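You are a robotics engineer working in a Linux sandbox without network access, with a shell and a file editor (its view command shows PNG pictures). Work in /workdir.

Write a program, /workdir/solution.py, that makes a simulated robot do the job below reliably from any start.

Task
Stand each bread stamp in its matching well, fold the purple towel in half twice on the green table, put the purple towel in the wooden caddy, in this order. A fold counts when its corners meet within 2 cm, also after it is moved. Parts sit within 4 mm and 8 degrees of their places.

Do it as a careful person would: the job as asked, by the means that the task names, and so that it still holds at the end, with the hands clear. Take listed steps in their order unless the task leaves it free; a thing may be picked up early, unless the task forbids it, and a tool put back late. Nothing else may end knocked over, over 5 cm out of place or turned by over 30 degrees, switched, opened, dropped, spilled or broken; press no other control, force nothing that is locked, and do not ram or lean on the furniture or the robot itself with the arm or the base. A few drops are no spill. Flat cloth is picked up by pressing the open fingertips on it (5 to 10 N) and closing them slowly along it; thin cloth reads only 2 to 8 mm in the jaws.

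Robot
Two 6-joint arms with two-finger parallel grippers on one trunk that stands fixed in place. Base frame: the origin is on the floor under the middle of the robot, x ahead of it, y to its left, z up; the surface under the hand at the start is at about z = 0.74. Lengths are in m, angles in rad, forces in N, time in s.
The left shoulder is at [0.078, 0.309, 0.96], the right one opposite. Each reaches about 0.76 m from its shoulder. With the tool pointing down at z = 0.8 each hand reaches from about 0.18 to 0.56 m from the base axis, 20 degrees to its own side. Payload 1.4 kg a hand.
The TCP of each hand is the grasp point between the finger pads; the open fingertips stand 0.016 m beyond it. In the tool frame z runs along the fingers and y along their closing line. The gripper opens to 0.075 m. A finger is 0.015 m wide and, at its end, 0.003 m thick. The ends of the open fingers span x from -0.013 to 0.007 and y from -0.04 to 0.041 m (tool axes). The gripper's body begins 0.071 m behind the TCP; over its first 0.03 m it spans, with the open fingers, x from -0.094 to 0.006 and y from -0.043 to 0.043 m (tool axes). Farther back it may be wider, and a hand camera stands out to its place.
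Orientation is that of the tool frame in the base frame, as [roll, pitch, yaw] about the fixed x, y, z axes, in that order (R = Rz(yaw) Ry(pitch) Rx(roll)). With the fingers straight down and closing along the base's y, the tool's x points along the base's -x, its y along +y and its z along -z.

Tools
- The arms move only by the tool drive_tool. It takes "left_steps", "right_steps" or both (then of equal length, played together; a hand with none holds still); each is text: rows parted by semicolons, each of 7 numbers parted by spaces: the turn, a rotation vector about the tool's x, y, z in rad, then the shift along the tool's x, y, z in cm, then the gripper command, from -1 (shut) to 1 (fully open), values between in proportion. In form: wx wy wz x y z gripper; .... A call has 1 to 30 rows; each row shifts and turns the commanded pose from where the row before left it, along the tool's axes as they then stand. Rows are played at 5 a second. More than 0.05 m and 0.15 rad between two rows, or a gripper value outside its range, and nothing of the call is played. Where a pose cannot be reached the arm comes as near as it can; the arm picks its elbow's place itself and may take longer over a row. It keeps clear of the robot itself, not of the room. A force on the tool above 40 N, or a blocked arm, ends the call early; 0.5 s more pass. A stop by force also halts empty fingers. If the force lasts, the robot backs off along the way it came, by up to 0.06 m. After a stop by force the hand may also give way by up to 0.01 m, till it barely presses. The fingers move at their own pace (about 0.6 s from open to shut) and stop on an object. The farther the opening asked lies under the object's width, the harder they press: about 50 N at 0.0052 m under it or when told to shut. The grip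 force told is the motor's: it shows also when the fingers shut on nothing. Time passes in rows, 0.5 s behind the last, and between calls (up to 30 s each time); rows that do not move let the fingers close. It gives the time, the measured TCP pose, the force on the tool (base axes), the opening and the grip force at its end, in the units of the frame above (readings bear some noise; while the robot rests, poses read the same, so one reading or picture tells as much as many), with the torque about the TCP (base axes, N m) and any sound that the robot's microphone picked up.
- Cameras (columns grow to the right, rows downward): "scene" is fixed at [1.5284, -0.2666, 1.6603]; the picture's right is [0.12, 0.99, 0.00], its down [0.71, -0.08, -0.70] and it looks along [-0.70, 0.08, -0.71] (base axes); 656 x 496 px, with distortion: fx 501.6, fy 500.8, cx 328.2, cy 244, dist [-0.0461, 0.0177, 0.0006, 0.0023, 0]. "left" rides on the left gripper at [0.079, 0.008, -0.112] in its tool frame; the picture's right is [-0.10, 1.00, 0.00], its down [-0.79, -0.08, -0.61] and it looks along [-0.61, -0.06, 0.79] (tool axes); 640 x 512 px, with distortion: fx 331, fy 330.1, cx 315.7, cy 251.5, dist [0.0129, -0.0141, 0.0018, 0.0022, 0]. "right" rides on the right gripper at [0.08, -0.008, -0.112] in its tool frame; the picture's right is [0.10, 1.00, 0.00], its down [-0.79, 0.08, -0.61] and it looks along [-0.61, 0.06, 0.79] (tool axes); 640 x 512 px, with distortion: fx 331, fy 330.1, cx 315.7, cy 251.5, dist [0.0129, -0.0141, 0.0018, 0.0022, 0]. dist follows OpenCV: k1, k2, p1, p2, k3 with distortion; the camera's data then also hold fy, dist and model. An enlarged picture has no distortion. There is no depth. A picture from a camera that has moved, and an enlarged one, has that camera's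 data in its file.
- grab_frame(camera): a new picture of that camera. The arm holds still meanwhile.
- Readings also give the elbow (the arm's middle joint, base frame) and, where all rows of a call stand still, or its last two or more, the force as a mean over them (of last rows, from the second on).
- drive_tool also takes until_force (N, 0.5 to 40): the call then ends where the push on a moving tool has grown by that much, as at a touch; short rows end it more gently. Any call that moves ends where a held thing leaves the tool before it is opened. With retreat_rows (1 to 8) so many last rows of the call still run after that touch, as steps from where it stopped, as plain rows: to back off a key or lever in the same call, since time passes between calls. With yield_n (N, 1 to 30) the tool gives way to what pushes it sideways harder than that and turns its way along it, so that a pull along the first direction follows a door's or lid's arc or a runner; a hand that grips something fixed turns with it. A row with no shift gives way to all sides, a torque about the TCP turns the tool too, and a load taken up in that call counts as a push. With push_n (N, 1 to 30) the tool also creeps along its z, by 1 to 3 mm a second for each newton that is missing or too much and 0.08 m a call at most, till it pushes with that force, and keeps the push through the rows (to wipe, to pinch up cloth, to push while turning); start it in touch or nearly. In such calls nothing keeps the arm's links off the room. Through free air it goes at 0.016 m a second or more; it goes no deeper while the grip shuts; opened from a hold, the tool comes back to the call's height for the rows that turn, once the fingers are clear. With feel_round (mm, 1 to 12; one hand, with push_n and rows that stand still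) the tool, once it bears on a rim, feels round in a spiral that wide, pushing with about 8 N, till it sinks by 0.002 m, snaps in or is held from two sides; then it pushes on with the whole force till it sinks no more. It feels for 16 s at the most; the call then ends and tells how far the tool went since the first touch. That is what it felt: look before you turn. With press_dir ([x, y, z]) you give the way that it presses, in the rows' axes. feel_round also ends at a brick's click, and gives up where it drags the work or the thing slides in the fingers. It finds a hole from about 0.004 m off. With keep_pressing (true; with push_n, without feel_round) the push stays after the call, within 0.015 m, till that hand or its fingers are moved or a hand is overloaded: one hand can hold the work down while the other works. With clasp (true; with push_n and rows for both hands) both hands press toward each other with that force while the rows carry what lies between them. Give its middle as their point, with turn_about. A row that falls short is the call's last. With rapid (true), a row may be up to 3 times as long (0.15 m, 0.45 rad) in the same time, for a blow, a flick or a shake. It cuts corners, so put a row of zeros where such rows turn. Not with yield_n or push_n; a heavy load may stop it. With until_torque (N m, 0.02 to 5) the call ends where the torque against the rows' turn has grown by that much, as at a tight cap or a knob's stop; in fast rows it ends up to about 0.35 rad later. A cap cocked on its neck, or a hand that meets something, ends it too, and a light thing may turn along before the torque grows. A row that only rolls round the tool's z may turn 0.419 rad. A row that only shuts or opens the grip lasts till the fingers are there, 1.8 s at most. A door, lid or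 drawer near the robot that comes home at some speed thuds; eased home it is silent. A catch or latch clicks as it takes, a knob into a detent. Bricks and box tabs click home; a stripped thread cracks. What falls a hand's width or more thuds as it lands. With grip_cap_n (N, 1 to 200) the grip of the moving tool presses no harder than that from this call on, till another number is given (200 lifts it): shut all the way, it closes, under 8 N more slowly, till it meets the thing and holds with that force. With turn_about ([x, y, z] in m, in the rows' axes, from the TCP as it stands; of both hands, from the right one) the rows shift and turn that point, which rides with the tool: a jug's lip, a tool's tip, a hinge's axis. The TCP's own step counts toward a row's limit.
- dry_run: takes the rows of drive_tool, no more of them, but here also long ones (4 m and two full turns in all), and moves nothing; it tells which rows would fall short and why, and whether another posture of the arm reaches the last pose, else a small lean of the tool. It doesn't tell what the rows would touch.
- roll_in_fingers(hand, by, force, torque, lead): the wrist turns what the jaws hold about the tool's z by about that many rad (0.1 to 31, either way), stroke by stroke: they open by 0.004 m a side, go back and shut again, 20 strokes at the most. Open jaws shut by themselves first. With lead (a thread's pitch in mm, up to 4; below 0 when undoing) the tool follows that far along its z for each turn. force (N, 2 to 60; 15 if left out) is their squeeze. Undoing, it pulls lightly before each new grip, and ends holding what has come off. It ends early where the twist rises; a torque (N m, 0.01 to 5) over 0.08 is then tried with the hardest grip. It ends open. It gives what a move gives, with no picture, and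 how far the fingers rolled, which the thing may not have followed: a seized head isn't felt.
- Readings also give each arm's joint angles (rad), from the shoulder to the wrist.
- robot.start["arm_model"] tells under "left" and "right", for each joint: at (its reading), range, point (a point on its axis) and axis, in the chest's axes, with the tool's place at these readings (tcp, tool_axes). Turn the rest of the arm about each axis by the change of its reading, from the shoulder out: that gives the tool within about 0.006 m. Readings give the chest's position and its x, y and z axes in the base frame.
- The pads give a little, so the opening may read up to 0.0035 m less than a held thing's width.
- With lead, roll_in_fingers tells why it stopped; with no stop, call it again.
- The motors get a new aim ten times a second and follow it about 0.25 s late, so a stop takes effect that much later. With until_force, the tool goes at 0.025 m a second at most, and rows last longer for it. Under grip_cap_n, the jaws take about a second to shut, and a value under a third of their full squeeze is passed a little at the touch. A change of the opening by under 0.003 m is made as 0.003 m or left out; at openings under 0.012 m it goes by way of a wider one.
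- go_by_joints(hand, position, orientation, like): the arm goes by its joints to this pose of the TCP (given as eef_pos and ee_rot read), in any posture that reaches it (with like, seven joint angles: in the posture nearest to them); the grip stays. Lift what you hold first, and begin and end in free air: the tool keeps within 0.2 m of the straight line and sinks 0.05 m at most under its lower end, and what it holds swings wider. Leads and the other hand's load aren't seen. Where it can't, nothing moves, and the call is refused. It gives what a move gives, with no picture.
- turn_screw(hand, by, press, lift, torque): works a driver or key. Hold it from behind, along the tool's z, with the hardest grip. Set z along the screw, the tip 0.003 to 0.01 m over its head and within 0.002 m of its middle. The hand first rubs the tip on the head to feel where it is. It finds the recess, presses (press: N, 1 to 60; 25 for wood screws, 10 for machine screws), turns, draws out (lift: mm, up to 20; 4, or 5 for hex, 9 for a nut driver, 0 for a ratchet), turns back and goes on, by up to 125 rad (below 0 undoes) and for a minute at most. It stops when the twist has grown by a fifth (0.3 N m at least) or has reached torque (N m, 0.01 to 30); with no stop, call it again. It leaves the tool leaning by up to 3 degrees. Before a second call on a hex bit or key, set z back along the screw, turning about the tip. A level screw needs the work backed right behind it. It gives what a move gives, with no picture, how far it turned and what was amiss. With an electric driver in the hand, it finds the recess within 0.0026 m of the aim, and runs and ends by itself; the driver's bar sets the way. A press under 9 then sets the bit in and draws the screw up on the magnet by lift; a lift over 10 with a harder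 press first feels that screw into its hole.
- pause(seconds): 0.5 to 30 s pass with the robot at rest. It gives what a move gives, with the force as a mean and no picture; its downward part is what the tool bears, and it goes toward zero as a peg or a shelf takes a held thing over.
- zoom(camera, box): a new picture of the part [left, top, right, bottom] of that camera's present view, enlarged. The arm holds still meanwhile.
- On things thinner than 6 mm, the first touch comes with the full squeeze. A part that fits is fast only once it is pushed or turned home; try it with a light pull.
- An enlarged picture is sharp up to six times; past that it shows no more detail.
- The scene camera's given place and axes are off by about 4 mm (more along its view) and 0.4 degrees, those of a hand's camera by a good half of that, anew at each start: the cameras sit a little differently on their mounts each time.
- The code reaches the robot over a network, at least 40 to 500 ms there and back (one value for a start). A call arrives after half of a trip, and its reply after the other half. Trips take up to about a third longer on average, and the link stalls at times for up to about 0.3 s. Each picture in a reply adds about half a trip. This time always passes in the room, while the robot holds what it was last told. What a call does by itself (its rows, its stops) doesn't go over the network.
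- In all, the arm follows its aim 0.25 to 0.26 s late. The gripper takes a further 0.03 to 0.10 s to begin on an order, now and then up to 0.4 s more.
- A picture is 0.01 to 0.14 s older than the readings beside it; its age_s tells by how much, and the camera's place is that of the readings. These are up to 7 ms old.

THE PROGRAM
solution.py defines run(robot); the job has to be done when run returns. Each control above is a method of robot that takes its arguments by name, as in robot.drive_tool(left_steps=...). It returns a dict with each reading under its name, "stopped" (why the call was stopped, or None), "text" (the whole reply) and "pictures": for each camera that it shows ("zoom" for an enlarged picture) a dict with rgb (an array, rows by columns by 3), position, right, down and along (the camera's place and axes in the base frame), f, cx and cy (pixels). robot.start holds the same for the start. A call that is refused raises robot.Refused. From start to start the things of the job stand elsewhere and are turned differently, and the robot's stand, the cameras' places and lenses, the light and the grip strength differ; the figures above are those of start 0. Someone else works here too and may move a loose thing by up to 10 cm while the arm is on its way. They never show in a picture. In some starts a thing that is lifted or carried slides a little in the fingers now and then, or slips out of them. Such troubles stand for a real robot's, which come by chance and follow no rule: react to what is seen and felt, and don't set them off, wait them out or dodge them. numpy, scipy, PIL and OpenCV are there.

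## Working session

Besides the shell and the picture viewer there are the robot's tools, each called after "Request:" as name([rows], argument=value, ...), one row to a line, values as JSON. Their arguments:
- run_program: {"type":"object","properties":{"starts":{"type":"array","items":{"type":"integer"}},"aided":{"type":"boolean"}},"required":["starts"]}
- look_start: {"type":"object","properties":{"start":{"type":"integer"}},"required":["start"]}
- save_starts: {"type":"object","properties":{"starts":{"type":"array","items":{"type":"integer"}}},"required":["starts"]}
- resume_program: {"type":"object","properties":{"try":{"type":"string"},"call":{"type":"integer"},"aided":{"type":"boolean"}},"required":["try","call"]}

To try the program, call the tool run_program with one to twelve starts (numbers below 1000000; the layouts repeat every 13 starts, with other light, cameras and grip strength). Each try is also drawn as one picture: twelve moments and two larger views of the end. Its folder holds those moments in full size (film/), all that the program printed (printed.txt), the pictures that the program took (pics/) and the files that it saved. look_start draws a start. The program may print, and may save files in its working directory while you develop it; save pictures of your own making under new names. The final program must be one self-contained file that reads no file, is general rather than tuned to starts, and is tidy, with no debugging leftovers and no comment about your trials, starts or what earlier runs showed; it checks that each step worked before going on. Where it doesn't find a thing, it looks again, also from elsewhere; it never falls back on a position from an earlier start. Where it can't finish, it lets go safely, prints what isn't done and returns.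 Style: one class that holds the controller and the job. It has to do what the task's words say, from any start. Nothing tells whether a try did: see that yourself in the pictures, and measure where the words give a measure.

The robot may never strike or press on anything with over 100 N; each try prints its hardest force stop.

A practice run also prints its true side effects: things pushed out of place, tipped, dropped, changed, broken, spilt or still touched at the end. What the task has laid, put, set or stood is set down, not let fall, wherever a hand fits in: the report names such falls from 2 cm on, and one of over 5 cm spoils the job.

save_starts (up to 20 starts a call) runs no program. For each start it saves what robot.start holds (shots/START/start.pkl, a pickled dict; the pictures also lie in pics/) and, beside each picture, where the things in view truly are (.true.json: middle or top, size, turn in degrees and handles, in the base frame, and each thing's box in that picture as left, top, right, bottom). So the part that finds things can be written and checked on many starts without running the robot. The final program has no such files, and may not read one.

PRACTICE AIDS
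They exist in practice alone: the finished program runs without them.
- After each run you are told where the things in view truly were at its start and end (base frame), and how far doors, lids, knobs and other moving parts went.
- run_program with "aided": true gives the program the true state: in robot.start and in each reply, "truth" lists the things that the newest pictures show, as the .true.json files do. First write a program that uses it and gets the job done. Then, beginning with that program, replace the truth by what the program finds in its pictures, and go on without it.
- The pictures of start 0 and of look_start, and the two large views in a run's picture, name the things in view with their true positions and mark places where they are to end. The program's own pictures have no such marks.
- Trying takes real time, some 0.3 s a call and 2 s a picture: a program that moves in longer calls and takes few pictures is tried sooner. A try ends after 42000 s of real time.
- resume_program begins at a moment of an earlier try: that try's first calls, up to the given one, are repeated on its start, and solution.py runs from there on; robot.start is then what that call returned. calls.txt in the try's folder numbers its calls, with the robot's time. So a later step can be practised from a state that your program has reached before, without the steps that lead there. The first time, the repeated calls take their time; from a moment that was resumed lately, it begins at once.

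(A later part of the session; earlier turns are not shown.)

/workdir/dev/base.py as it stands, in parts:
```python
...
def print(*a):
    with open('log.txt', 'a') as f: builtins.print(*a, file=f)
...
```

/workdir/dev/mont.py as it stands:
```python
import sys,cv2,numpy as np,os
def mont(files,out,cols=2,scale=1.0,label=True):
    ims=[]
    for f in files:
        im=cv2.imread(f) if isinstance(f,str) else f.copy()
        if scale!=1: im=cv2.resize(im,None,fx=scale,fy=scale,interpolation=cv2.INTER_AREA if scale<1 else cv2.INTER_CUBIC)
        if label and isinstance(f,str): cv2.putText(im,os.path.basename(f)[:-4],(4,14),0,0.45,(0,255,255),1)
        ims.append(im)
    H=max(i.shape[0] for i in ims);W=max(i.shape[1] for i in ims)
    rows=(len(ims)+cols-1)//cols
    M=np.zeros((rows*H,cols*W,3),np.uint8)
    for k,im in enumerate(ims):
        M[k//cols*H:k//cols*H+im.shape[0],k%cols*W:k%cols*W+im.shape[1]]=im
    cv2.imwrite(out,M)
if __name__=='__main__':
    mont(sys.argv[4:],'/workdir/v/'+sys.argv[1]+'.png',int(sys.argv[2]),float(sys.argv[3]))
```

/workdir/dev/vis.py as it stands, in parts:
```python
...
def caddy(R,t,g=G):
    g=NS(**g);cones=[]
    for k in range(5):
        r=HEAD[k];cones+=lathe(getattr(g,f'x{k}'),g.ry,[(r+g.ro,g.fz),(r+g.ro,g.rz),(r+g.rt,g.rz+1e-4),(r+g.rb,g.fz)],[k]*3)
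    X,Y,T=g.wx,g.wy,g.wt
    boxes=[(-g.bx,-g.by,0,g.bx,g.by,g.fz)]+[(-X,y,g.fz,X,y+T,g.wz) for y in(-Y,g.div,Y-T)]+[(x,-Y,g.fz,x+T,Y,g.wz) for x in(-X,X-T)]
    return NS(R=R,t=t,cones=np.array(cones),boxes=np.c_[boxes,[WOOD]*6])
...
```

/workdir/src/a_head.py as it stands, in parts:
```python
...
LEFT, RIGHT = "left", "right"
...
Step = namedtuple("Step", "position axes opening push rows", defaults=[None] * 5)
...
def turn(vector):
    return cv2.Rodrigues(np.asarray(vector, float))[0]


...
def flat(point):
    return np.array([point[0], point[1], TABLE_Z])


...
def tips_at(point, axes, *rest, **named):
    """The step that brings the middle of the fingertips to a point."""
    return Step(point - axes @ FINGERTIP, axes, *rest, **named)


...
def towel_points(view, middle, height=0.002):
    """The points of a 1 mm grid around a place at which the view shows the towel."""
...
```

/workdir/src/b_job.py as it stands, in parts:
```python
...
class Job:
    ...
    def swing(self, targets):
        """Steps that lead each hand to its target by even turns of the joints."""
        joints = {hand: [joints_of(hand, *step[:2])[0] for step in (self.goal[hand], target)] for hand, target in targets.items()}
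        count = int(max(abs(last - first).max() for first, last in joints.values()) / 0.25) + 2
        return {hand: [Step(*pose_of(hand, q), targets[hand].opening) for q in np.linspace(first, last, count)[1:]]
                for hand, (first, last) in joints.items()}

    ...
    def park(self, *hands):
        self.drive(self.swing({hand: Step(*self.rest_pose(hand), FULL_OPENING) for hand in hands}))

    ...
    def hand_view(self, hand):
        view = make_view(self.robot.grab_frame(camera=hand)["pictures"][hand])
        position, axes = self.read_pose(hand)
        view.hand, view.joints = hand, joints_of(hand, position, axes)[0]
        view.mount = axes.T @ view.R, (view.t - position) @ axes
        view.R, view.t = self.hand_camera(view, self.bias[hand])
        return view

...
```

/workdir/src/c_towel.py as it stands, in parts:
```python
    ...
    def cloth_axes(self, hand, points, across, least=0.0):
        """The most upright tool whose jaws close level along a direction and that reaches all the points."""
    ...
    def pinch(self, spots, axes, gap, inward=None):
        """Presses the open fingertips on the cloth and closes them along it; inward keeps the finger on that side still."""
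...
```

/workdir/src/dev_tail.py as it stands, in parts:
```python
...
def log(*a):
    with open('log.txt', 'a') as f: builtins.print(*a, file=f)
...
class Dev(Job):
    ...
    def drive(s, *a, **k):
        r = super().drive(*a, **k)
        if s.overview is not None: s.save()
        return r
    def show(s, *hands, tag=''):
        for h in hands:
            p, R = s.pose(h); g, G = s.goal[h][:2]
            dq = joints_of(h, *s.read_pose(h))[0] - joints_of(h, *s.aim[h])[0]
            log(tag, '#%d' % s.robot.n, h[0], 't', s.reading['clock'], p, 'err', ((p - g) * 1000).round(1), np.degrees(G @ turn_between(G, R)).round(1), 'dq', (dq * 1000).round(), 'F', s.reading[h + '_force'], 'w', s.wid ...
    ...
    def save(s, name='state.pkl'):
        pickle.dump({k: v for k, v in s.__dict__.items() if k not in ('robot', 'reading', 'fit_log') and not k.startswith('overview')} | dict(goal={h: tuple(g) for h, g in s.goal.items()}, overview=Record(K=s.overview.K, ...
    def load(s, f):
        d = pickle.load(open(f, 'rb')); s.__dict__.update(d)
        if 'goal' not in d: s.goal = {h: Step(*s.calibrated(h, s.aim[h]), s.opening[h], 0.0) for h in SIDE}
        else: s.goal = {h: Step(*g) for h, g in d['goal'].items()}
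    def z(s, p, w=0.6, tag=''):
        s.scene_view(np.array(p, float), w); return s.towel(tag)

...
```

```bash
cd /workdir/src; cat b_job.py c_towel.py dev_tail.py build.sh last.sh
```

```text
# ---------------------------------------------------------------- the controller and the job

class Job:
    def __init__(self, robot):
        self.robot, self.reading = robot, robot.start
        self.bias = {hand: np.zeros(6) for hand in SIDE}
        self.aim = {hand: self.read_pose(hand) for hand in SIDE}
        self.goal = {hand: Step(*self.aim[hand], FULL_OPENING, 0.0) for hand in SIDE}
        self.scene_fix = np.eye(3), np.zeros(3)
        self.mount_fix = {hand: np.zeros(3) for hand in SIDE}
        self.overview = self.caddy = self.table_corner = None

    # ---- moving

    def read_pose(self, hand):
        return np.array(self.reading[hand + "_eef_pos"]), Rotation.from_euler("xyz", self.reading[hand + "_ee_rot"]).as_matrix()

    def width(self, hand):
        return self.reading[hand + "_width"]

    def calibrated(self, hand, pose):
        return pose_of(hand, joints_of(hand, *pose)[0] + self.bias[hand])

    def pose(self, hand):
        """Where the tool truly is."""
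        return self.calibrated(hand, self.read_pose(hand))

    def room(self, hand, position, axes):
        """The room to the limits of reach at a true pose; below 0 the pose can't be reached."""
        q, room = joints_of(hand, position, axes)
        return min(room, joints_of(hand, *pose_of(hand, q - self.bias[hand]))[1])

    def drive(self, plans, pace=0.045, **options):
        """Leads one hand or both through lists of steps; returns why the robot stopped, or None."""
        rows = {hand: [self.goal[hand]] for hand in plans}
        for stage in zip(*plans.values()):
            count = 1
            for hand, wish in zip(plans, stage):
                start = rows[hand][-1]
                end = start._replace(**{name: value for name, value in wish._asdict().items() if value is not None})
                rows[hand].append(end)
                count = max(count, wish.rows or 1, np.linalg.norm(end.position - start.position) / pace + abs(end.push - start.push) / 4,
                            np.linalg.norm(turn_between(start.axes, end.axes)) / 0.135)
            for row in rows.values():
                row[-1:] = [between(*row[-2:], part) for part in np.linspace(0, 1, int(np.ceil(count)) + 1)[1:]]
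        for hand, row in rows.items():
            if min(self.room(hand, step.position, step.axes) for step in row[1:]) < -0.02:
                raise Trouble(f"the {hand} hand can't reach that far")
        for first in range(1, len(row), 30):
            steps = {hand + "_steps": ";".join(self.row_to(hand, step) for step in row[first:first + 30]) for hand, row in rows.items()}
            self.reading = self.robot.drive_tool(**steps, **options)
            stop = self.reading["stopped"] or ("out of reach" if "out of reach" in self.reading["text"] else None)
            if stop:
                for hand in plans:
                    self.take_over(hand)
                return stop
        return None

    def row_to(self, hand, step):
        """The row that leads on to a step. To push down, the soft joints are aimed as far past it as they will yield."""
        q = joints_of(hand, step.position, step.axes)[0]
        if step.push:
            heights = np.array([fingertips(*pose_of(hand, q + 1e-4 * one))[2] for one in np.eye(7, 6)])
            q = q - step.push * (heights[:6] - heights[6]) / 1e-4 / JOINT_STIFFNESS
        (position, axes), (old_position, old_axes) = pose_of(hand, q - self.bias[hand]), self.aim[hand]
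        self.aim[hand], self.goal[hand] = (position, axes), step
        row = *turn_between(old_axes, axes), *(100 * (position - old_position) @ old_axes), 2 * step.opening / FULL_OPENING - 1
        return " ".join(f"{value:.5f}" for value in row)

    def take_over(self, hand):
        """Goes on from where the tool is, as the robot does after a stop."""
        self.aim[hand] = self.read_pose(hand)
        self.goal[hand] = Step(*self.pose(hand), self.goal[hand].opening, 0.0)

    def swing(self, targets):
        """Steps that lead each hand to its target by even turns of the joints."""
        joints = {hand: [joints_of(hand, *step[:2])[0] for step in (self.goal[hand], target)] for hand, target in targets.items()}
        count = int(max(abs(last - first).max() for first, last in joints.values()) / 0.25) + 2
        return {hand: [Step(*pose_of(hand, q), targets[hand].opening) for q in np.linspace(first, last, count)[1:]]
                for hand, (first, last) in joints.items()}

    def rest_pose(self, hand):
        position = np.array([0.24, 0.42 * SIDE[hand], 1.06])
        return position, tool_axes(heading(position - shoulder(hand)), 0.3)

    def park(self, *hands):
        self.drive(self.swing({hand: Step(*self.rest_pose(hand), FULL_OPENING) for hand in hands}))

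    # ---- looking

    def scene_view(self, point=None, width=None):
        """A picture from the scene camera: all of it, or enlarged to this width around a point."""
        if point is None:
            picture = self.robot.grab_frame(camera="scene")["pictures"]["scene"]
        else:
            size = np.array(self.overview.image.shape[1::-1])
            half = np.minimum(width * self.overview.K[0, 0] / np.linalg.norm(point - self.overview.t) / 2, size[0] / 2) * size / size[0]
            middle = np.clip(project(self.overview, point), half, size - half)
            picture = self.robot.zoom(camera="scene", box=[int(value) for value in (*(middle - half), *(middle + half))])["pictures"]["zoom"]
        view = make_view(picture)
        view.R, view.t = self.scene_fix[0] @ view.R, view.t + self.scene_fix[1]
        if point is None:
            self.overview = view
        return view

    def hand_view(self, hand):
        view = make_view(self.robot.grab_frame(camera=hand)["pictures"][hand])
        position, axes = self.read_pose(hand)
        view.hand, view.joints = hand, joints_of(hand, position, axes)[0]
        view.mount = axes.T @ view.R, (view.t - position) @ axes
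        view.R, view.t = self.hand_camera(view, self.bias[hand])
        return view

    def hand_camera(self, view, bias):
        position, axes = pose_of(view.hand, view.joints + bias)
        return axes @ view.mount[0], position + axes @ (view.mount[1] + self.mount_fix[view.hand])

    def look_at(self, hand, point, distance, tilt=0.0, roll=0.0):
        """A hand's picture that has the point in the part that the fingers leave free."""
        for tilt, distance in product(np.arange(tilt, 1.2, 0.1), distance + np.arange(3) * 0.05):
            axes = tool_axes(heading(point - shoulder(hand)), tilt, roll)
            position = point - axes @ (distance * np.array([-0.34, 0, 0.94]) + [0.079, 0, -0.112])
            if position[2] > TABLE_Z + 0.15 and self.room(hand, position, axes) > 0.08:
                self.drive(self.swing({hand: Step(position, axes, FULL_OPENING)}))
                return self.hand_view(hand)
        raise Trouble(f"the {hand} hand has no view of {point.round(2)}")

    # ---- calibration

    def find_caddy(self):
        """Finds the caddy with the scene camera; returns the enlarged view of it."""
        axes, origin = find_rectangle(self.scene_view(), (WOOD, WHITE), (0.145, 0.14), TABLE_Z + 0.015)
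        view, fits = self.scene_view(origin, 0.62), []
        for quarter in range(4):
            caddy = caddy_body(axes @ turn(quarter * np.pi / 2 * Z), origin)
            caddy.t = on_level(view, project(view, origin) + best_shift(view, caddy, 24)[0], TABLE_Z)
            fits.append((align_flat([view], caddy).count, caddy))
        count, self.caddy = max(fits, key=lambda fit: fit[0])
        if count < 170:
            raise Trouble("the caddy was not found")
        return view

    def calibrate(self):
        """Finds the joints' offsets, the caddy's place and the scene camera's error, from views of the caddy."""
        self.park(*SIDE)
        scene, sightings = self.find_caddy(), []
        for hand in (RIGHT, LEFT):
            for distance, tilt, roll in ((0.36, 0.0, 0.0), (0.3, 0.5, 0.8), (0.32, 0.4, -0.8)):
                view = self.look_at(hand, placed(self.caddy, 0.03 * Y), distance, tilt, roll)
                fit = align_camera(view, self.caddy, 50)
                if fit.share > 0.4 and fit.count > 120:
                    spread = np.linalg.inv(fit.certainty) + np.diag(np.repeat([0.003, 0.001], 3) ** 2)
                    sightings.append((view, np.linalg.cholesky(np.linalg.inv(spread)).T))
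                    self.fit_bias(sightings, False)
            self.park(hand)
        if min(sum(view.hand == hand for view, _ in sightings) for hand in SIDE) < 2:
            raise Trouble("the hands' cameras don't see the caddy well")
        self.mount_fix = {hand: mount_error([view for view, _ in sightings if view.hand == hand]) for hand in SIDE}
        axes, origin = scene.R, scene.t
        self.fit_bias(sightings, True)
        align_camera(scene, self.caddy, 40, (0.01, 0.01))
        self.scene_fix = scene.R @ axes.T @ self.scene_fix[0], scene.t - origin + self.scene_fix[1]
        self.table_corner = near_right_corner(self.scene_view(), self.caddy.t)

    def fit_bias(self, sightings, move_caddy):
        """Fits the joints' offsets, and a shift and turn of the caddy, to the cameras' sightings of it."""
        middle = self.caddy.t

        def residuals(values):
            spin, shift = turn(values[14] * Z), np.array([*values[12:14], 0])
            misses = [values / np.r_[np.tile([0.012, 0.012, 0.012, 0.022, 0.022, 0.035], 2), 0.015, 0.015, 0.01]]
            for view, weight in sightings:
                axes, origin = self.hand_camera(view, values[:6] if view.hand == LEFT else values[6:12])
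                misses.append(weight @ np.r_[turn_between(spin @ view.R, axes), origin - spin @ (view.t - middle) - middle - shift])
            return np.concatenate(misses)

        solution = least_squares(residuals, np.zeros(15), x_scale=0.01)
        self.fit_log = solution
        self.bias = {LEFT: solution.x[:6], RIGHT: solution.x[6:12]}
        for hand in SIDE:
            self.goal[hand] = Step(*self.calibrated(hand, self.aim[hand]), *self.goal[hand][2:])
        if move_caddy:
            self.caddy.R, self.caddy.t = turn(solution.x[14] * Z) @ self.caddy.R, middle + [*solution.x[12:14], 0]


    # ---- handling cloth

    def tip(self, hand):
        return fingertips(*self.pose(hand))

    def cloth_axes(self, hand, points, across, least=0.0):
        """The most upright tool whose jaws close level along a direction and that reaches all the points."""
        choices = []
        for sign, tilt in product((1, -1), np.arange(-0.6, 0.61, 0.05)):
            axes = tool_axes(heading(sign * across) - np.pi / 2, tilt)
            room = min(self.room(hand, *tips_at(point, axes)[:2]) for point in points)
            choices.append((abs(tilt - least) + 20 * max(0, 0.08 - room) + 0.05 * abs(joints_of(hand, points[0], axes)[0][5]), room, axes))
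        _, room, axes = min(choices, key=lambda choice: choice[0])
        return axes if room > 0.02 else None

    def find_towel(self):
        """The flat towel's middle and the direction of its short sides, from its far edge."""
        middle = self.table_corner + [0.2, 0.28, 0]
        view = self.scene_view(middle, 0.75)
        points = towel_points(view, middle)
        if len(points) < 0.5 * TOWEL_WIDTH * TOWEL_LENGTH * 1e6:
            raise Trouble("the towel is not seen lying open")
        far_left, far_right = corner_of(points, X + Y), corner_of(points, X - Y)
        along = unit(far_left - far_right)
        across = np.cross(along, Z)
        whole = np.linalg.norm(far_left - far_right) > TOWEL_LENGTH - 0.015
        far = (far_left + far_right) / 2 if whole else far_left - TOWEL_LENGTH / 2 * along
        return Record(view=view, middle=far - TOWEL_WIDTH / 2 * across, across=across, along=along, whole=whole, points=points)

    def drag_towel(self, towel, shift):
        """Slides the towel, with the right hand's open fingers pressed on the side that leads."""
        spots = [towel.middle + (TOWEL_LENGTH / 2 - 0.05) * np.sign(shift @ towel.along) * towel.along + part * towel.across
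                 for part in np.arange(-0.11, 0.111, 0.01)]
        for spot in sorted(spots, key=lambda spot: -unit(spot - towel.middle) @ shift):
            axes = self.cloth_axes(RIGHT, [spot + 0.03 * Z, spot + shift + 0.03 * Z], towel.along)
            if min(spot[0], spot[0] + shift[0]) > self.table_corner[0] + 0.035 and axes is not None:
                break
        else:
            raise Trouble("the towel can't be slid within reach")
        self.drive(self.swing({RIGHT: tips_at(spot + 0.04 * Z, axes, 0.05)}))
        self.drive({RIGHT: [tips_at(spot + 0.005 * Z, axes), tips_at(spot - 0.002 * Z, axes, push=5, rows=2),
                            tips_at(spot + shift - 0.002 * Z, axes), Step(rows=1), Step(push=0), tips_at(spot + shift + 0.04 * Z, axes)]}, pace=0.03)

    def pinch(self, spots, axes, gap, inward=None):
        """Presses the open fingertips on the cloth and closes them along it; inward keeps the finger on that side still."""
        def closed(hand, opening, **more):
            slide = inward[hand] * (gap - opening) / 2 if inward else 0
            return tips_at(spots[hand] - 0.002 * Z + slide, axes[hand], opening, **more)

        self.drive({hand: [tips_at(spots[hand] + 0.006 * Z, axes[hand], gap), closed(hand, gap, push=8, rows=3),
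                           closed(hand, 0.012, rows=6), closed(hand, 0.0), Step(rows=2)] for hand in spots})
        for _ in range(3):
            weak = [hand for hand in spots if self.reading[hand + "_grip_force"] < 15]
            if weak:
                self.drive({hand: [Step(opening=0.008), Step(opening=0.0), Step(rows=2)] for hand in weak})

import builtins, os, pickle, time
np.set_printoptions(precision=4, suppress=True, linewidth=170)
def log(*a):
    with open('log.txt', 'a') as f: builtins.print(*a, file=f)
def things(r): return {t['name'] + ('_top' if 'top' in t else ''): t for t in r.get('truth', [])}
def start_no(): return int(os.getcwd().split('start')[-1].split('_')[0])
class Spy:
    def __init__(s, robot): s.r = robot; s.start = robot.start; s.Refused = robot.Refused; s.truth = things(robot.start); s.n = 0; s.pics = []
    def __getattr__(s, name):
        def call(**kw):
            r = getattr(s.r, name)(**kw); s.n += 1; s.truth.update(things(r)); s.last = r
            x = [l for l in r['text'].split('\n') if not l.startswith(('left_', 'right_', 'chest', 'clock', 'left joints', 'right joints'))]
            if x and name == 'drive_tool': log('  TEXT', s.n, ' '.join(x)[:300])
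            return r
        return call
class Dev(Job):
    def __init__(s, robot):
        super().__init__(Spy(robot))
    def drive(s, *a, **k):
        r = super().drive(*a, **k)
        if s.overview is not None: s.save()
        return r
    def show(s, *hands, tag=''):
        for h in hands:
            p, R = s.pose(h); g, G = s.goal[h][:2]
            dq = joints_of(h, *s.read_pose(h))[0] - joints_of(h, *s.aim[h])[0]
            log(tag, '#%d' % s.robot.n, h[0], 't', s.reading['clock'], p, 'err', ((p - g) * 1000).round(1), np.degrees(G @ turn_between(G, R)).round(1), 'dq', (dq * 1000).round(), 'F', s.reading[h + '_force'], 'w', s.width(h), s.reading[h + '_grip_force'])
    def towel(s, tag=''):
        t = s.robot.truth['purple towel']
        C = np.array(t['own_corners']); D = np.linalg.norm(C[:, None] - C[None], axis=2)
        log('TOWEL', tag, '#%d' % s.robot.n, C.round(3).tolist(), 'd01,02,03,12,13,23', (D[np.triu_indices(4, 1)] * 1000).round(), 'top', t['top_z'], 'open', t['lies_open'])
        return C
    def save(s, name='state.pkl'):
        pickle.dump({k: v for k, v in s.__dict__.items() if k not in ('robot', 'reading', 'fit_log') and not k.startswith('overview')} | dict(goal={h: tuple(g) for h, g in s.goal.items()}, overview=Record(K=s.overview.K, R=s.overview.R, t=s.overview.t, image=np.zeros((*s.overview.image.shape[:2], 0)))), open('%03d_' % s.robot.n + name, 'wb'))
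    def load(s, f):
        d = pickle.load(open(f, 'rb')); s.__dict__.update(d)
        if 'goal' not in d: s.goal = {h: Step(*s.calibrated(h, s.aim[h]), s.opening[h], 0.0) for h in SIDE}
        else: s.goal = {h: Step(*g) for h, g in d['goal'].items()}
    def z(s, p, w=0.6, tag=''):
        s.scene_view(np.array(p, float), w); return s.towel(tag)

def _leaned(s, h, p, base, room=0.1):
    way = np.cross(unit(flat(p) - flat(shoulder(h))), Z)
    for t in np.arange(0, 1.3, 0.02):
        R = turn(t * way) @ base
        if s.room(h, p - R @ FINGERTIP, R) > room: break
    return R
Dev.leaned = _leaned
def _corners(s, p, w, tag): return [flat(c) for c in s.z(p, w, tag) + s.off]
Dev.corners = _corners
EOF_MARK = 0
def _strip(j, mid):
    view = j.scene_view(np.array(mid), 0.6); P = towel_points(view, mid, 0.003)
    K = [corner_of(P, s * X + u * Y) for s, u in ((1, 1), (-1, 1), (-1, -1), (1, -1))]
    j.towel('strip'); log('K', np.array(K)[:, :2].round(3).tolist())
    return view, P, K
Dev.strip = _strip
def tilted(j, h, p, az, least, room=0.1):
    way = np.cross(unit(flat(p) - flat(shoulder(h))), Z)
    for t in np.arange(least, 1.3, 0.02):
        R = turn(t * way) @ tool_axes(az, 0)
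        if j.room(h, p - R @ FINGERTIP, R) > room: break
    return tips_at(p, R, push=0)
def dry(j, plans):
    aim, goal = dict(j.aim), dict(j.goal)
    k = {h + '_steps': ';'.join(j.row_to(h, s._replace(opening=0.0)) for s in plans[h]) for h in plans}
    j.aim, j.goal = aim, goal
    return j.robot.dry_run(**k)
def shovel(j, h, edge, inward, base, s=0.035, lead=0.015, rise=0.005, most=0.45, push=6, n=6):
    """outer tip slides on the table from lead outside the edge to s inside it; inner tip stays rise above the table"""
    def st(g, z=-0.002, **k):
        a = min(most, np.arcsin(min(1, rise / max(g, 1e-3)))); R = turn(a * np.cross(inward, Z)) @ base
        way = R[:, 1] * np.sign(R[:, 1] @ inward); inner = edge + s * inward
        return tips_at(inner + (z + g * np.sin(a)) * Z - g / 2 * way, R, g, **k)
    g0 = s + lead
    j.drive({h: [st(g0, 0.02), st(g0, 0.006), st(g0, push=push, rows=3)] + [st(g) for g in np.linspace(g0, 0.008, n + 1)[1:]] + [Step(opening=0.0), Step(rows=2)]})
    if j.reading[h + '_grip_force'] < 15: log('weak'); j.drive({h: [Step(opening=0.008), Step(opening=0.0), Step(rows=2)]})
    return st(0.008)
#!/bin/sh
# build.sh experiment.py
cd /workdir/src; cat a_head.py b_job.py $(ls c_*.py 2>/dev/null) dev_tail.py "$1" > ../solution.py; python -c "import ast;ast.parse(open('../solution.py').read())"
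#!/bin/sh
# last.sh N cols scale
cd /workdir; date; d=$(ls -d runs/* | tail -1); echo $d $(ls $d | grep pkl) last call $(tail -n 1 $d/calls.txt); cat $d/log.txt; grep -A12 Traceback $d/printed.txt; python dev/mont.py a ${2:-3} ${3:-0.8} $(ls $d/pics/*.png | tail -${1:-6})
```

```bash
cd /workdir/src; for f in e9.py e10.py e24.py e19.py; do echo "#### $f"; cat $f; done; cat /workdir/dev/mock.py
```

```text
#### e9.py
def run(robot):
    j = Dev(robot); t0 = time.time(); j.calibrate(); log('mount', j.mount_fix, 'corner', j.table_corner, j.caddy.t)
    j.off = j.caddy.t - flat(j.robot.truth['wooden caddy']['centre']); j.save()
    near = j.table_corner[0]; reach = TOWEL_LENGTH / 2 - 0.055
    for k in range(3):
        T = j.find_towel(); C = j.towel('seen') + j.off; log('middle', T.middle, flat(C.mean(0)), heading(T.across), T.whole)
        goal = flat([near + 0.075 + reach * abs(T.along[0]), j.caddy.t[1] - 0.165 - TOWEL_LENGTH / 2 * T.along[1] - TOWEL_WIDTH / 2 * abs(T.across[1])])
        M = {h: T.middle + SIDE[h] * reach * T.along for h in SIDE}
        A = {h: j.cloth_axes(h, [M[h] + 0.03 * Z], T.across) for h in SIDE}
        if T.whole and A[LEFT] is not None and A[RIGHT] is not None and A[LEFT][2, 2] < -0.86: break
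        shift = goal - T.middle; shift[0] = max(shift[0], -0.07); log('drag', shift)
        j.drag_towel(T, shift); j.park(RIGHT)
    log([A[h][:, 2] for h in SIDE])
    j.drive(j.swing({h: tips_at(M[h] + 0.03 * Z, A[h], 0.04) for h in SIDE}))
    for h in SIDE:
        s, q = cloth_shift(j.hand_view(h), T.view, M[h]); log(h, 'shift', s, q); M[h] = M[h] + s
    j.M, j.A, j.T = M, A, Record(middle=T.middle, across=T.across, along=T.along); j.save()
    j.pinch(M, A, 0.04); j.show(*SIDE, tag='pinched')
    j.drive({h: [tips_at(M[h] + 0.02 * Z, A[h], push=0, rows=3)] for h in SIDE})
    ym = j.caddy.t[1] - 0.41
    def at(h, x, z): return flat([x, ym + SIDE[h] * reach]) + z * Z
    R = {h: turn(-heading(T.across) * Z) @ A[h] for h in SIDE}
    def go(P, **kw):
        log(j.drive({h: [tips_at(at(h, *p), R[h]) for p in P] for h in SIDE}, **kw)); j.show(*SIDE)
    go([(T.middle[0] - 0.06, 0.13), (near - 0.03, 0.17)], pace=0.03); j.z([0.3, ym, 0.83], 0.6, 'hang'); j.R = R; j.save()
    go([(near - 0.03, 0.05)], pace=0.03); j.z([0.3, ym, 0.76], 0.6, 'low')
    go([(near + 0.10, 0.035), (near + 0.17, 0.015)], pace=0.02); j.z([0.35, ym, 0.74], 0.6, 'laid'); j.save()
    j.drive({h: [tips_at(at(h, near + 0.185, 0.012), R[h], 0.03, rows=2), tips_at(at(h, near + 0.2, 0.015), R[h]), tips_at(at(h, near + 0.18, 0.06), R[h])] for h in SIDE})
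    j.park(*SIDE); j.z([0.38, ym, 0.74], 0.55, 'folded'); j.save(); log('real', time.time() - t0)
#### e10.py
def run(robot):
    j = Dev(robot); j.load('/workdir/runs/018_start4/035_state.pkl'); t0 = time.time()
    log('caddy yaw', heading(j.caddy.R[:, 0]), 'fix', cv2.Rodrigues(j.scene_fix[0])[0].ravel(), j.scene_fix[1], j.bias)
    T = {h: fingertips(*j.goal[h][:2]) for h in SIDE}; R = {LEFT: turn(-0.15 * X) @ j.R[LEFT], RIGHT: j.R[RIGHT]}
    j.drive({h: [tips_at(T[h] + [0.012, 0, -0.003], R[h], 0.024, rows=2), tips_at(T[h] + [0.03, 0, -0.003], R[h], rows=2), tips_at(T[h] + [0.02, 0, 0.05], R[h])] for h in SIDE})
    j.park(*SIDE); view, P, K = j.strip([0.39, -0.22, 0.74]); j.save()
    along = unit(K[1] - K[2]); across = np.cross(along, Z); mid = (K[1] + K[2]) / 2
    band = P[abs((P - mid) @ along) < 0.03]; t = (band - mid) @ across; log('width', t.min(), t.max())
    M = mid + (t.min() + t.max()) / 2 * across
    A = j.cloth_axes(RIGHT, [M + 0.03 * Z, M + 0.26 * Z], along); log(A[:, 2])
    j.drive(j.swing({RIGHT: tips_at(M + 0.07 * Z, A, 0.045)}))
    j.hand_view(RIGHT); j.M, j.A, j.along = M, A, along; j.save(); log('real', time.time() - t0)
#### e24.py
def run(robot):
    j = Dev(robot); j.load('/workdir/runs/033_start4/001_state.pkl'); t0 = time.time()
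    s, gap = 0.038, 0.048; A = tool_axes(0, 0); corner = flat([0.3229, -0.4595]); line = corner[0] + 0.072; y_open = -0.085
    B = flat([line, -0.461 + s]); M = B - gap / 2 * Y; j.rel = corner - B
    j.drive({RIGHT: [tips_at(M + 0.02 * Z, A, gap)]})
    j.pinch({RIGHT: M}, {RIGHT: A}, gap, {RIGHT: Y}); j.show(RIGHT); j.hand_view(RIGHT)
    j.drive({RIGHT: [tips_at(B + 0.02 * Z, A, push=0, rows=2), tips_at(flat([line, y_open - 0.35]) + 0.18 * Z, A)]}, pace=0.03)
    C = j.z([0.39, -0.3, 0.8], 0.55, 'up') + j.off; j.save()
    T = flat((C[0] + C[1]) / 2); E = T + [-j.rel[0], j.rel[1], 0]; log('E', E)
    def L(p, a, t, *r, **k):
        while j.room(RIGHT, *tips_at(p, turn(-a * X) @ tool_axes(0, t))[:2]) < 0.04: a -= 0.02
        return tips_at(p, turn(-a * X) @ tool_axes(0, t), *r, **k)
    j.drive({RIGHT: [L(E - 0.2 * Y + 0.17 * Z, 0.1, 0.0), L(E - 0.13 * Y + 0.125 * Z, 0.3, 0.05), L(E - 0.05 * Y + 0.055 * Z, 0.7, 0.1)]}, pace=0.025); j.z([0.39, -0.17, 0.76], 0.35, 'half')
    j.drive({RIGHT: [L(E + 0.012 * Z, 0.9, 0.2)]}, pace=0.02)
    j.show(RIGHT); j.z([0.39, -0.17, 0.75], 0.35, 'down'); j.save()
    j.drive({RIGHT: [L(E + 0.02 * Z, 0.9, 0.2, 0.03, rows=2), Step(rows=1), L(E + 0.025 * Z + 0.05 * Y, 0.7, 0.25, rows=3), L(E + 0.12 * Z + 0.05 * Y, 0.3, 0.3)]})
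    j.z([0.39, -0.19, 0.75], 0.35, 'folded')
    log('real', time.time() - t0)
#### e19.py
def run(robot):
    j = Dev(robot); j.load('/workdir/runs/025_start4/002_state.pkl'); t0 = time.time(); j.take_over(LEFT); j.goal[LEFT] = j.goal[LEFT]._replace(opening=0.0)
    B, A = j.B, j.A; log(B)
    j.row_to(LEFT, tips_at(B - 0.002 * Z, A, 0.0, 8.0))
    cx, cy = j.caddy.t[:2]; wall = cy - 0.137
    def at(x, dy, z, tilt, back=0.0):
        p = np.array([x, wall + dy, TABLE_Z + z]); R = turn(back * X) @ tool_axes(0, tilt); log(p, j.room(LEFT, *tips_at(p, R)[:2]))
        return tips_at(p, R, push=0)
    y0 = B[1] - wall
    j.drive({LEFT: [at(B[0], y0 + 0.015, 0.025, 0.5), at(0.44, -0.06, 0.075, 0.4, -0.2), at(0.45, -0.01, 0.085, 0.3, -0.2)]}, pace=0.025); j.z([0.44, wall - 0.08, 0.76], 0.42, 'before')
    j.drive({LEFT: [at(0.455, 0.04, 0.08, 0.2, -0.2), at(0.46, 0.11, 0.05, 0.1, -0.1)]}, pace=0.02); j.z([0.45, wall + 0.03, 0.76], 0.42, 'on')
    j.drive({LEFT: [at(0.46, 0.17, 0.045, 0.1), at(0.46, 0.195, 0.07, 0.1)]}, pace=0.02); j.z([0.46, wall + 0.1, 0.76], 0.42, 'in')
    j.drive({LEFT: [at(0.46, 0.178, 0.025, 0.1, 0.1), Step(opening=0.03, rows=2), at(0.46, 0.178, 0.12, 0.1, 0.1)]}, pace=0.025); j.z([0.46, wall + 0.1, 0.76], 0.42, 'open')
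    log('real', time.time() - t0)
"""mock.py state.pkl zoom_picture_stem [left_stem right_stem]: runs solution.py on an ideal arm with fixed pictures."""
import sys, os, pickle, json, importlib.util, numpy as np, cv2
from scipy.spatial.transform import Rotation
sys.path.insert(0, '/workdir'); sys.path.insert(0, '/workdir/dev')
import solution as S
from util import loadpic
class Mock:
    class Refused(Exception): pass
    def __init__(s, state, pics):
        d = pickle.load(open(state, 'rb')); s.pose = {h: (np.array(p), np.array(R)) for h, (p, R) in d['aim'].items()}; s.pics = pics; s.w = {h: 0.075 for h in S.SIDE}; s.t = 0
        s.start = s.reply()
    def reply(s, **more):
        r = dict(clock=s.t, stopped=None, text='', truth=[dict(name='purple towel', own_corners=[eval(os.environ.get("C", "[0.33, -0.31, 0.745]"))] * 4, top_z=0, lies_open=0)], **more)
        for h, (p, R) in s.pose.items():
            r.update({h + '_eef_pos': list(p), h + '_ee_rot': list(Rotation.from_matrix(R).as_euler('xyz')), h + '_width': max(s.w[h], 0.004), h + '_grip_force': 50, h + '_force': [0, 0, 0]})
        return r
    def drive_tool(s, **k):
        for h in S.SIDE:
            if h + '_steps' not in k: continue
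            rows = [np.array(r.split(), float) for r in k[h + '_steps'].split(';')]; p, R = s.pose[h]
            for r in rows:
                assert np.linalg.norm(r[:3]) <= 0.15 and np.linalg.norm(r[3:6]) <= 5 and abs(r[6]) <= 1.0001, (h, r)
                p, R = p + R @ r[3:6] / 100, R @ S.turn(r[:3]); s.w[h] = (r[6] + 1) / 2 * 0.075
            s.pose[h] = p, R
        s.t += 0.2 * len(rows) + 0.5
        return s.reply()
    def zoom(s, **k): return s.reply(pictures=dict(zoom=s.pics[0]))
    def grab_frame(s, camera): return s.reply(pictures={camera: s.pics[dict(scene=0, left=1, right=2)[camera] % len(s.pics)]})
    def pause(s, seconds): return s.reply()
m = Mock(os.path.abspath(sys.argv[1]), [loadpic(os.path.abspath(f)) for f in sys.argv[2:]])
os.makedirs('/tmp/mock_start4', exist_ok=True); os.chdir('/tmp/mock_start4'); os.system('rm -f *')
S.log = print; S.Dev.show = lambda *a, **k: None
_t = S.Dev.towel
def quiet(s, tag=''): return np.array(s.robot.truth['purple towel']['own_corners'])
S.Dev.towel = quiet
S.run(m); print('mock time', m.t)
```

View /workdir/start0/pics/000_scene.png

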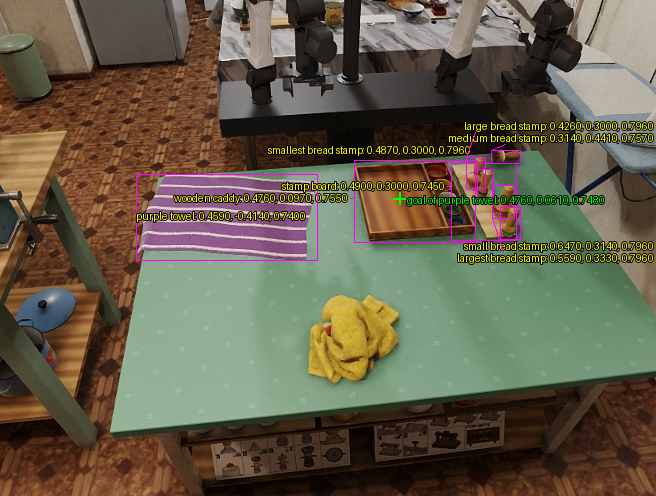

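```bash
cd /workdir; cat runs/036_start4/log.txt; cat runs/036_start4/calls.txt | tail -15 | cut -c1-150; ls runs/036_start4 runs/036_start4/pics; python - <<'E'
import json
t=json.load(open('shots/4/pics/000_scene.true.json'))
for x in (t if isinstance(t,list) else t.get('things',t)): print(x)
E
```

```text
 #2 r t 91.2 [ 0.3921 -0.4291  0.754 ] err [ 0.2 -6.1 -0. ] [-1.1  0.2  0.2] dq [ -6. -29. -23.  31.  29.  -9.] F [1.8, -1.3, 7.2] w 0.0036 16.1
TOWEL up #5 [[0.329, -0.096, 0.741], [0.322, -0.104, 0.743], [0.339, -0.46, 0.925], [0.336, -0.456, 0.922]] d01,02,03,12,13,23 [ 11. 408. 403. 400. 395.   6.] top 0.941 open 0.39
E [ 0.4039 -0.139   0.74  ]
TOWEL half #7 [[0.329, -0.096, 0.741], [0.322, -0.104, 0.743], [0.337, -0.195, 0.799], [0.345, -0.202, 0.778]] d01,02,03,12,13,23 [ 11. 115. 113. 108. 107.  24.] top 0.841 open 0.28
 #8 r t 99.1 [ 0.3989 -0.1271  0.7658] err [1.1 0.1 4.4] [ 0.4 -0.1 -0.1] dq [ -2. -14.   4.   1.  -3.  -4.] F [-5.9, -6.7, 2.4] w 0.0034 14.6
TOWEL down #9 [[0.329, -0.096, 0.741], [0.322, -0.104, 0.743], [0.342, -0.152, 0.76], [0.351, -0.165, 0.748]] d01,02,03,12,13,23 [11. 61. 73. 55. 68. 20.] top 0.804 open 0.26
TOWEL folded #11 [[0.328, -0.096, 0.741], [0.32, -0.104, 0.743], [0.339, -0.093, 0.742], [0.337, -0.108, 0.754]] d01,02,03,12,13,23 [11. 11. 20. 22. 21. 19.] top 0.771 open 0.27
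real 179.0192470550537
37 84.2 s drive_tool
38 84.3 s zoom
39 86.2 s drive_tool
40 86.4 s grab_frame
41 88.0 s drive_tool
42 91.2 s drive_tool
43 91.4 s grab_frame
44 93.9 s drive_tool
45 94.1 s zoom
46 97.4 s drive_tool
47 97.5 s zoom
48 99.1 s drive_tool
49 99.2 s zoom
50 101.8 s drive_tool
51 101.9 s zoom
runs/036_start4:
001_state.pkl
002_state.pkl
004_state.pkl
005_state.pkl
006_state.pkl
008_state.pkl
009_state.pkl
010_state.pkl
calls.txt
film
film.png
log.txt
pics
printed.txt
solution.py

runs/036_start4/pics:
054_right.json
054_right.png
058_right.json
058_right.png
060_zoom.json
060_zoom.png
063_zoom.json
063_zoom.png
065_zoom.json
065_zoom.png
067_zoom.json
067_zoom.png
{'name': 'wooden caddy', 'centre': [0.47, 0.19, 0.755], 'size': [0.28, 0.29, 0.03], 'yaw': 90.0, 'tilt': 0, 'foot_top_z': [0.74, 0.77], 'box': [358, 158, 488, 236]}
{'name': 'smallest bread stamp', 'centre': [0.479, 0.393, 0.796], 'size': [0.028, 0.028, 0.092], 'yaw': 92.0, 'tilt': 0, 'foot_top_z': [0.75, 0.842], 'box': [486, 162, 502, 194]}
{'name': 'small bread stamp', 'centre': [0.612, 0.427, 0.796], 'size': [0.034, 0.034, 0.092], 'yaw': 101.0, 'tilt': 0, 'foot_top_z': [0.75, 0.842], 'box': [517, 188, 537, 223]}
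{'name': 'medium bread stamp', 'centre': [0.342, 0.416, 0.796], 'size': [0.04, 0.04, 0.092], 'yaw': -164.0, 'tilt': 0, 'foot_top_z': [0.75, 0.842], 'box': [474, 136, 491, 167]}
{'name': 'large bread stamp', 'centre': [0.418, 0.391, 0.796], 'size': [0.047, 0.047, 0.092], 'yaw': 92.0, 'tilt': 0, 'foot_top_z': [0.75, 0.842], 'box': [474, 150, 493, 184]}
{'name': 'largest bread stamp', 'centre': [0.546, 0.395, 0.796], 'size': [0.054, 0.054, 0.092], 'yaw': 92.0, 'tilt': 0, 'foot_top_z': [0.75, 0.842], 'box': [491, 175, 514, 212]}
{'name': 'purple towel', 'centre': [0.457, -0.304, 0.741], 'corners': [[0.278, -0.513, 0.741], [0.593, -0.546, 0.74], [0.643, -0.087, 0.741], [0.329, -0.055, 0.742]], 'top_z': 0.742, 'own_corners': [[0.643, -0.087, 0.741], [0.329, -0.055, 0.742], [0.278, -0.513, 0.741], [0.593, -0.546, 0.74]], 'lies_open': 1.0, 'box': [135, 175, 325, 252]}
{'name': 'green table', 'top': [0.67, 0.07, 0.74], 'size': [1.18, 0.78], 'yaw': 90.0}
{'name': 'wooden caddy', 'top': [0.47, 0.154, 0.748], 'size': [0.192, 0.276], 'yaw': 90.0}
{'name': 'stamp board', 'centre': [0.482, 0.393, 0.745], 'size': [0.08, 0.32, 0.01], 'yaw': 92.0, 'tilt': 0, 'foot_top_z': [0.74, 0.75], 'box': [457, 161, 531, 232]}
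```

```bash
cd /workdir/src; cat > e25.py <<'E'
def run(robot):
    j = Dev(robot); j.load('/workdir/runs/036_start4/010_state.pkl'); t0 = time.time()
    j.park(RIGHT); log('off', j.off)
    view, P, K = j.strip([0.39, -0.19, 0.75])
    line = 0.405; band = P[abs(P[:, 0] - line) < 0.012]; edge = band[:, 1].max(); log('edge', edge, 'x', P[:, 0].min(), P[:, 0].max(), 'y', P[:, 1].min())
    A = j.cloth_axes(LEFT, [flat([line, edge - 0.03]) + 0.03 * Z], Y); log(A[:, 2])
    j.drive(j.swing({LEFT: tips_at(flat([line, edge - 0.015]) + 0.07 * Z, A, 0.06)}))
    v = j.hand_view(LEFT); Q = towel_points(v, flat([line, edge]), 0.004); band = Q[abs(Q[:, 0] - line) < 0.012]; log('hand edge', band[:, 1].max(), Q[:, 0].min(), Q[:, 0].max())
    j.A, j.line, j.edge = A, line, band[:, 1].max(); j.save()
    log('real', time.time() - t0)
E
./build.sh e25.py
```

```text
(no output)
```

Request:
resume_program(try="036_start4", call=51, aided=true)

```text
start 4: the program ran to its end; ended at 110 s after 4 calls; force stops 0; side effects: none; picture: runs/037_start4/film.png
truly, at the start (base frame, m): wooden caddy middle [0.47, 0.19, 0.755], turned 90.0 degrees; smallest bread stamp middle [0.479, 0.393, 0.796], turned 92.0 degrees; small bread stamp middle [0.612, 0.427, 0.796], turned 101.0 degrees; medium bread stamp middle [0.342, 0.416, 0.796], turned -164.0 degrees; large bread stamp middle [0.418, 0.391, 0.796], turned 92.0 degrees; largest bread stamp middle [0.546, 0.395, 0.796], turned 92.0 degrees; purple towel middle [0.457, -0.304, 0.741], its own corners [[0.643, -0.087, 0.741], [0.329, -0.055, 0.742], [0.278, -0.513, 0.741], [0.593, -0.546, 0.74]], 100% lying open; green table top [0.67, 0.07, 0.74], turned 90.0 degrees; wooden caddy top [0.47,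 0.154, 0.748], turned 90.0 degrees; stamp board middle [0.482, 0.393, 0.745], turned 92.0 degrees
truly, at the end (base frame, m): wooden caddy middle [0.47, 0.19, 0.755], turned 90.0 degrees; smallest bread stamp middle [0.479, 0.393, 0.796], turned 92.0 degrees; small bread stamp middle [0.612, 0.427, 0.796], turned 101.0 degrees; medium bread stamp middle [0.342, 0.416, 0.796], turned -164.0 degrees; large bread stamp middle [0.418, 0.391, 0.796], turned 92.0 degrees; largest bread stamp middle [0.546, 0.395, 0.796], turned 92.0 degrees; purple towel middle [0.404, -0.208, 0.745], its own corners [[0.328, -0.096, 0.741], [0.32, -0.104, 0.743], [0.339, -0.093, 0.742], [0.337, -0.108, 0.754]], 27% lying open; green table top [0.67, 0.07, 0.74], turned 90.0 degrees; wooden caddy top [0.47, 0.154, 0.748], turned 90.0 degrees
```

```bash
cd /workdir/src; ./last.sh 2 2 1
```

```text
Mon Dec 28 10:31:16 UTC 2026
runs/037_start4 001_state.pkl 003_state.pkl 004_state.pkl last call 55 110.1 s grab_frame
off [ 0.0064 -0.0025  0.    ]
TOWEL strip #2 [[0.328, -0.096, 0.741], [0.32, -0.104, 0.743], [0.339, -0.093, 0.742], [0.337, -0.108, 0.754]] d01,02,03,12,13,23 [11. 11. 20. 22. 21. 19.] top 0.771 open 0.27
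K [[0.461, -0.096], [0.335, -0.107], [0.304, -0.32], [0.486, -0.32]]
edge -0.097 x 0.304 0.486 y -0.328
[ 0.3429  0.     -0.9394]
hand edge -0.101 0.333 0.53
real 18.509210109710693
```

View /workdir/v/a.png

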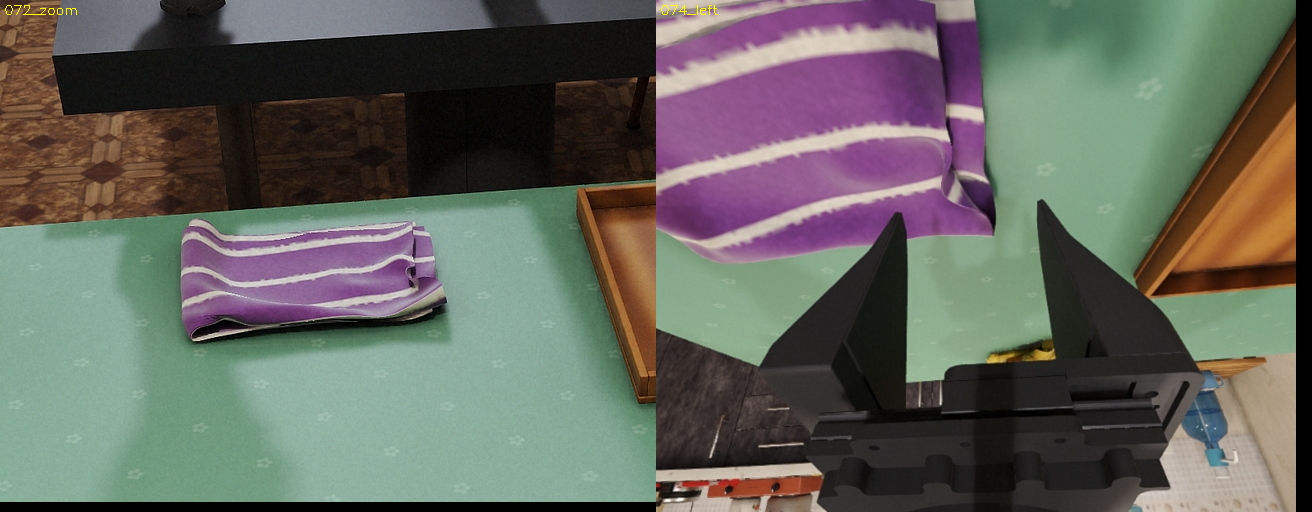

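```bash
cd /workdir/src; cat > e26.py <<'E'
def run(robot):
    j = Dev(robot); j.load('/workdir/runs/037_start4/004_state.pkl'); t0 = time.time()
    s, gap = 0.05, 0.06; A = j.A; B = flat([0.402, j.edge - s]); M = B + gap / 2 * Y
    j.drive({LEFT: [tips_at(M + 0.025 * Z, A, gap)]})
    j.pinch({LEFT: M}, {LEFT: A}, gap, {LEFT: -Y}); j.show(LEFT); j.hand_view(LEFT)
    cx, cy = j.caddy.t[:2]; y = cy - 0.036
    def at(x, y, z, az): return tips_at(flat([x, y]) + z * Z, turn(az * Z) @ A, push=0)
    j.drive({LEFT: [at(B[0], B[1], 0.02, 0)._replace(rows=2), at(B[0], B[1] - 0.01, 0.12, 0), at(B[0] - 0.02, B[1] + 0.02, 0.22, -0.2)]}, pace=0.03)
    j.z([0.39, -0.13, 0.85], 0.5, 'hang'); j.show(LEFT)
    j.drive({LEFT: [at(cx - 0.09, y, 0.25, -np.pi / 2)]}, pace=0.03); j.z([cx - 0.05, y, 0.85], 0.5, 'over'); j.show(LEFT)
    j.drive({LEFT: [at(cx - 0.09, y, 0.19, -np.pi / 2), at(cx - 0.03, y, 0.13, -np.pi / 2)]}, pace=0.025); j.z([cx, y, 0.8], 0.42, 'half')
    j.drive({LEFT: [at(cx + 0.03, y, 0.06, -np.pi / 2), at(cx + 0.065, y, 0.018, -np.pi / 2)]}, pace=0.025); j.z([cx, y, 0.76], 0.42, 'down')
    j.drive({LEFT: [at(cx + 0.08, y, 0.02, -np.pi / 2)._replace(opening=0.04, rows=3), Step(rows=1), at(cx + 0.085, y, 0.13, -np.pi / 2)]}); j.park(LEFT); j.z([cx, y, 0.76], 0.42, 'open')
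    log('real', time.time() - t0)
E
./build.sh e26.py; cd ..; python dev/mock.py runs/037_start4/004_state.pkl runs/037_start4/pics/072_zoom.png runs/037_start4/pics/074_left.png | tail -3
```

```text
  TEXT 1 
  TEXT 2 Traceback (most recent call last):
  File "/workdir/dev/mock.py", line 36, in <module>
    S.run(m); print('mock time', m.t)
    ~~~~~^^^
  File "/workdir/solution.py", line 786, in run
    j.drive({LEFT: [at(B[0], B[1], 0.02, 0)._replace(rows=2), at(B[0], B[1] - 0.01, 0.12, 0), at(B[0] - 0.02, B[1] + 0.02, 0.22, -0.2)]}, pace=0.03)
    ~~~~~~~^^^^^^^^^^^^^^^^^^^^^^^^^^^^^^^^^^^^^^^^^^^^^^^^^^^^^^^^^^^^^^^^^^^^^^^^^^^^^^^^^^^^^^^^^^^^^^^^^^^^^^^^^^^^^^^^^^^^^^^^^^^^^^^^^^^^^^^^^
  File "/workdir/solution.py", line 720, in drive
    r = super().drive(*a, **k)
  File "/workdir/solution.py", line 507, in drive
    raise Trouble(f"the {hand} hand can't reach that far")
solution.Trouble: the left hand can't reach that far
```

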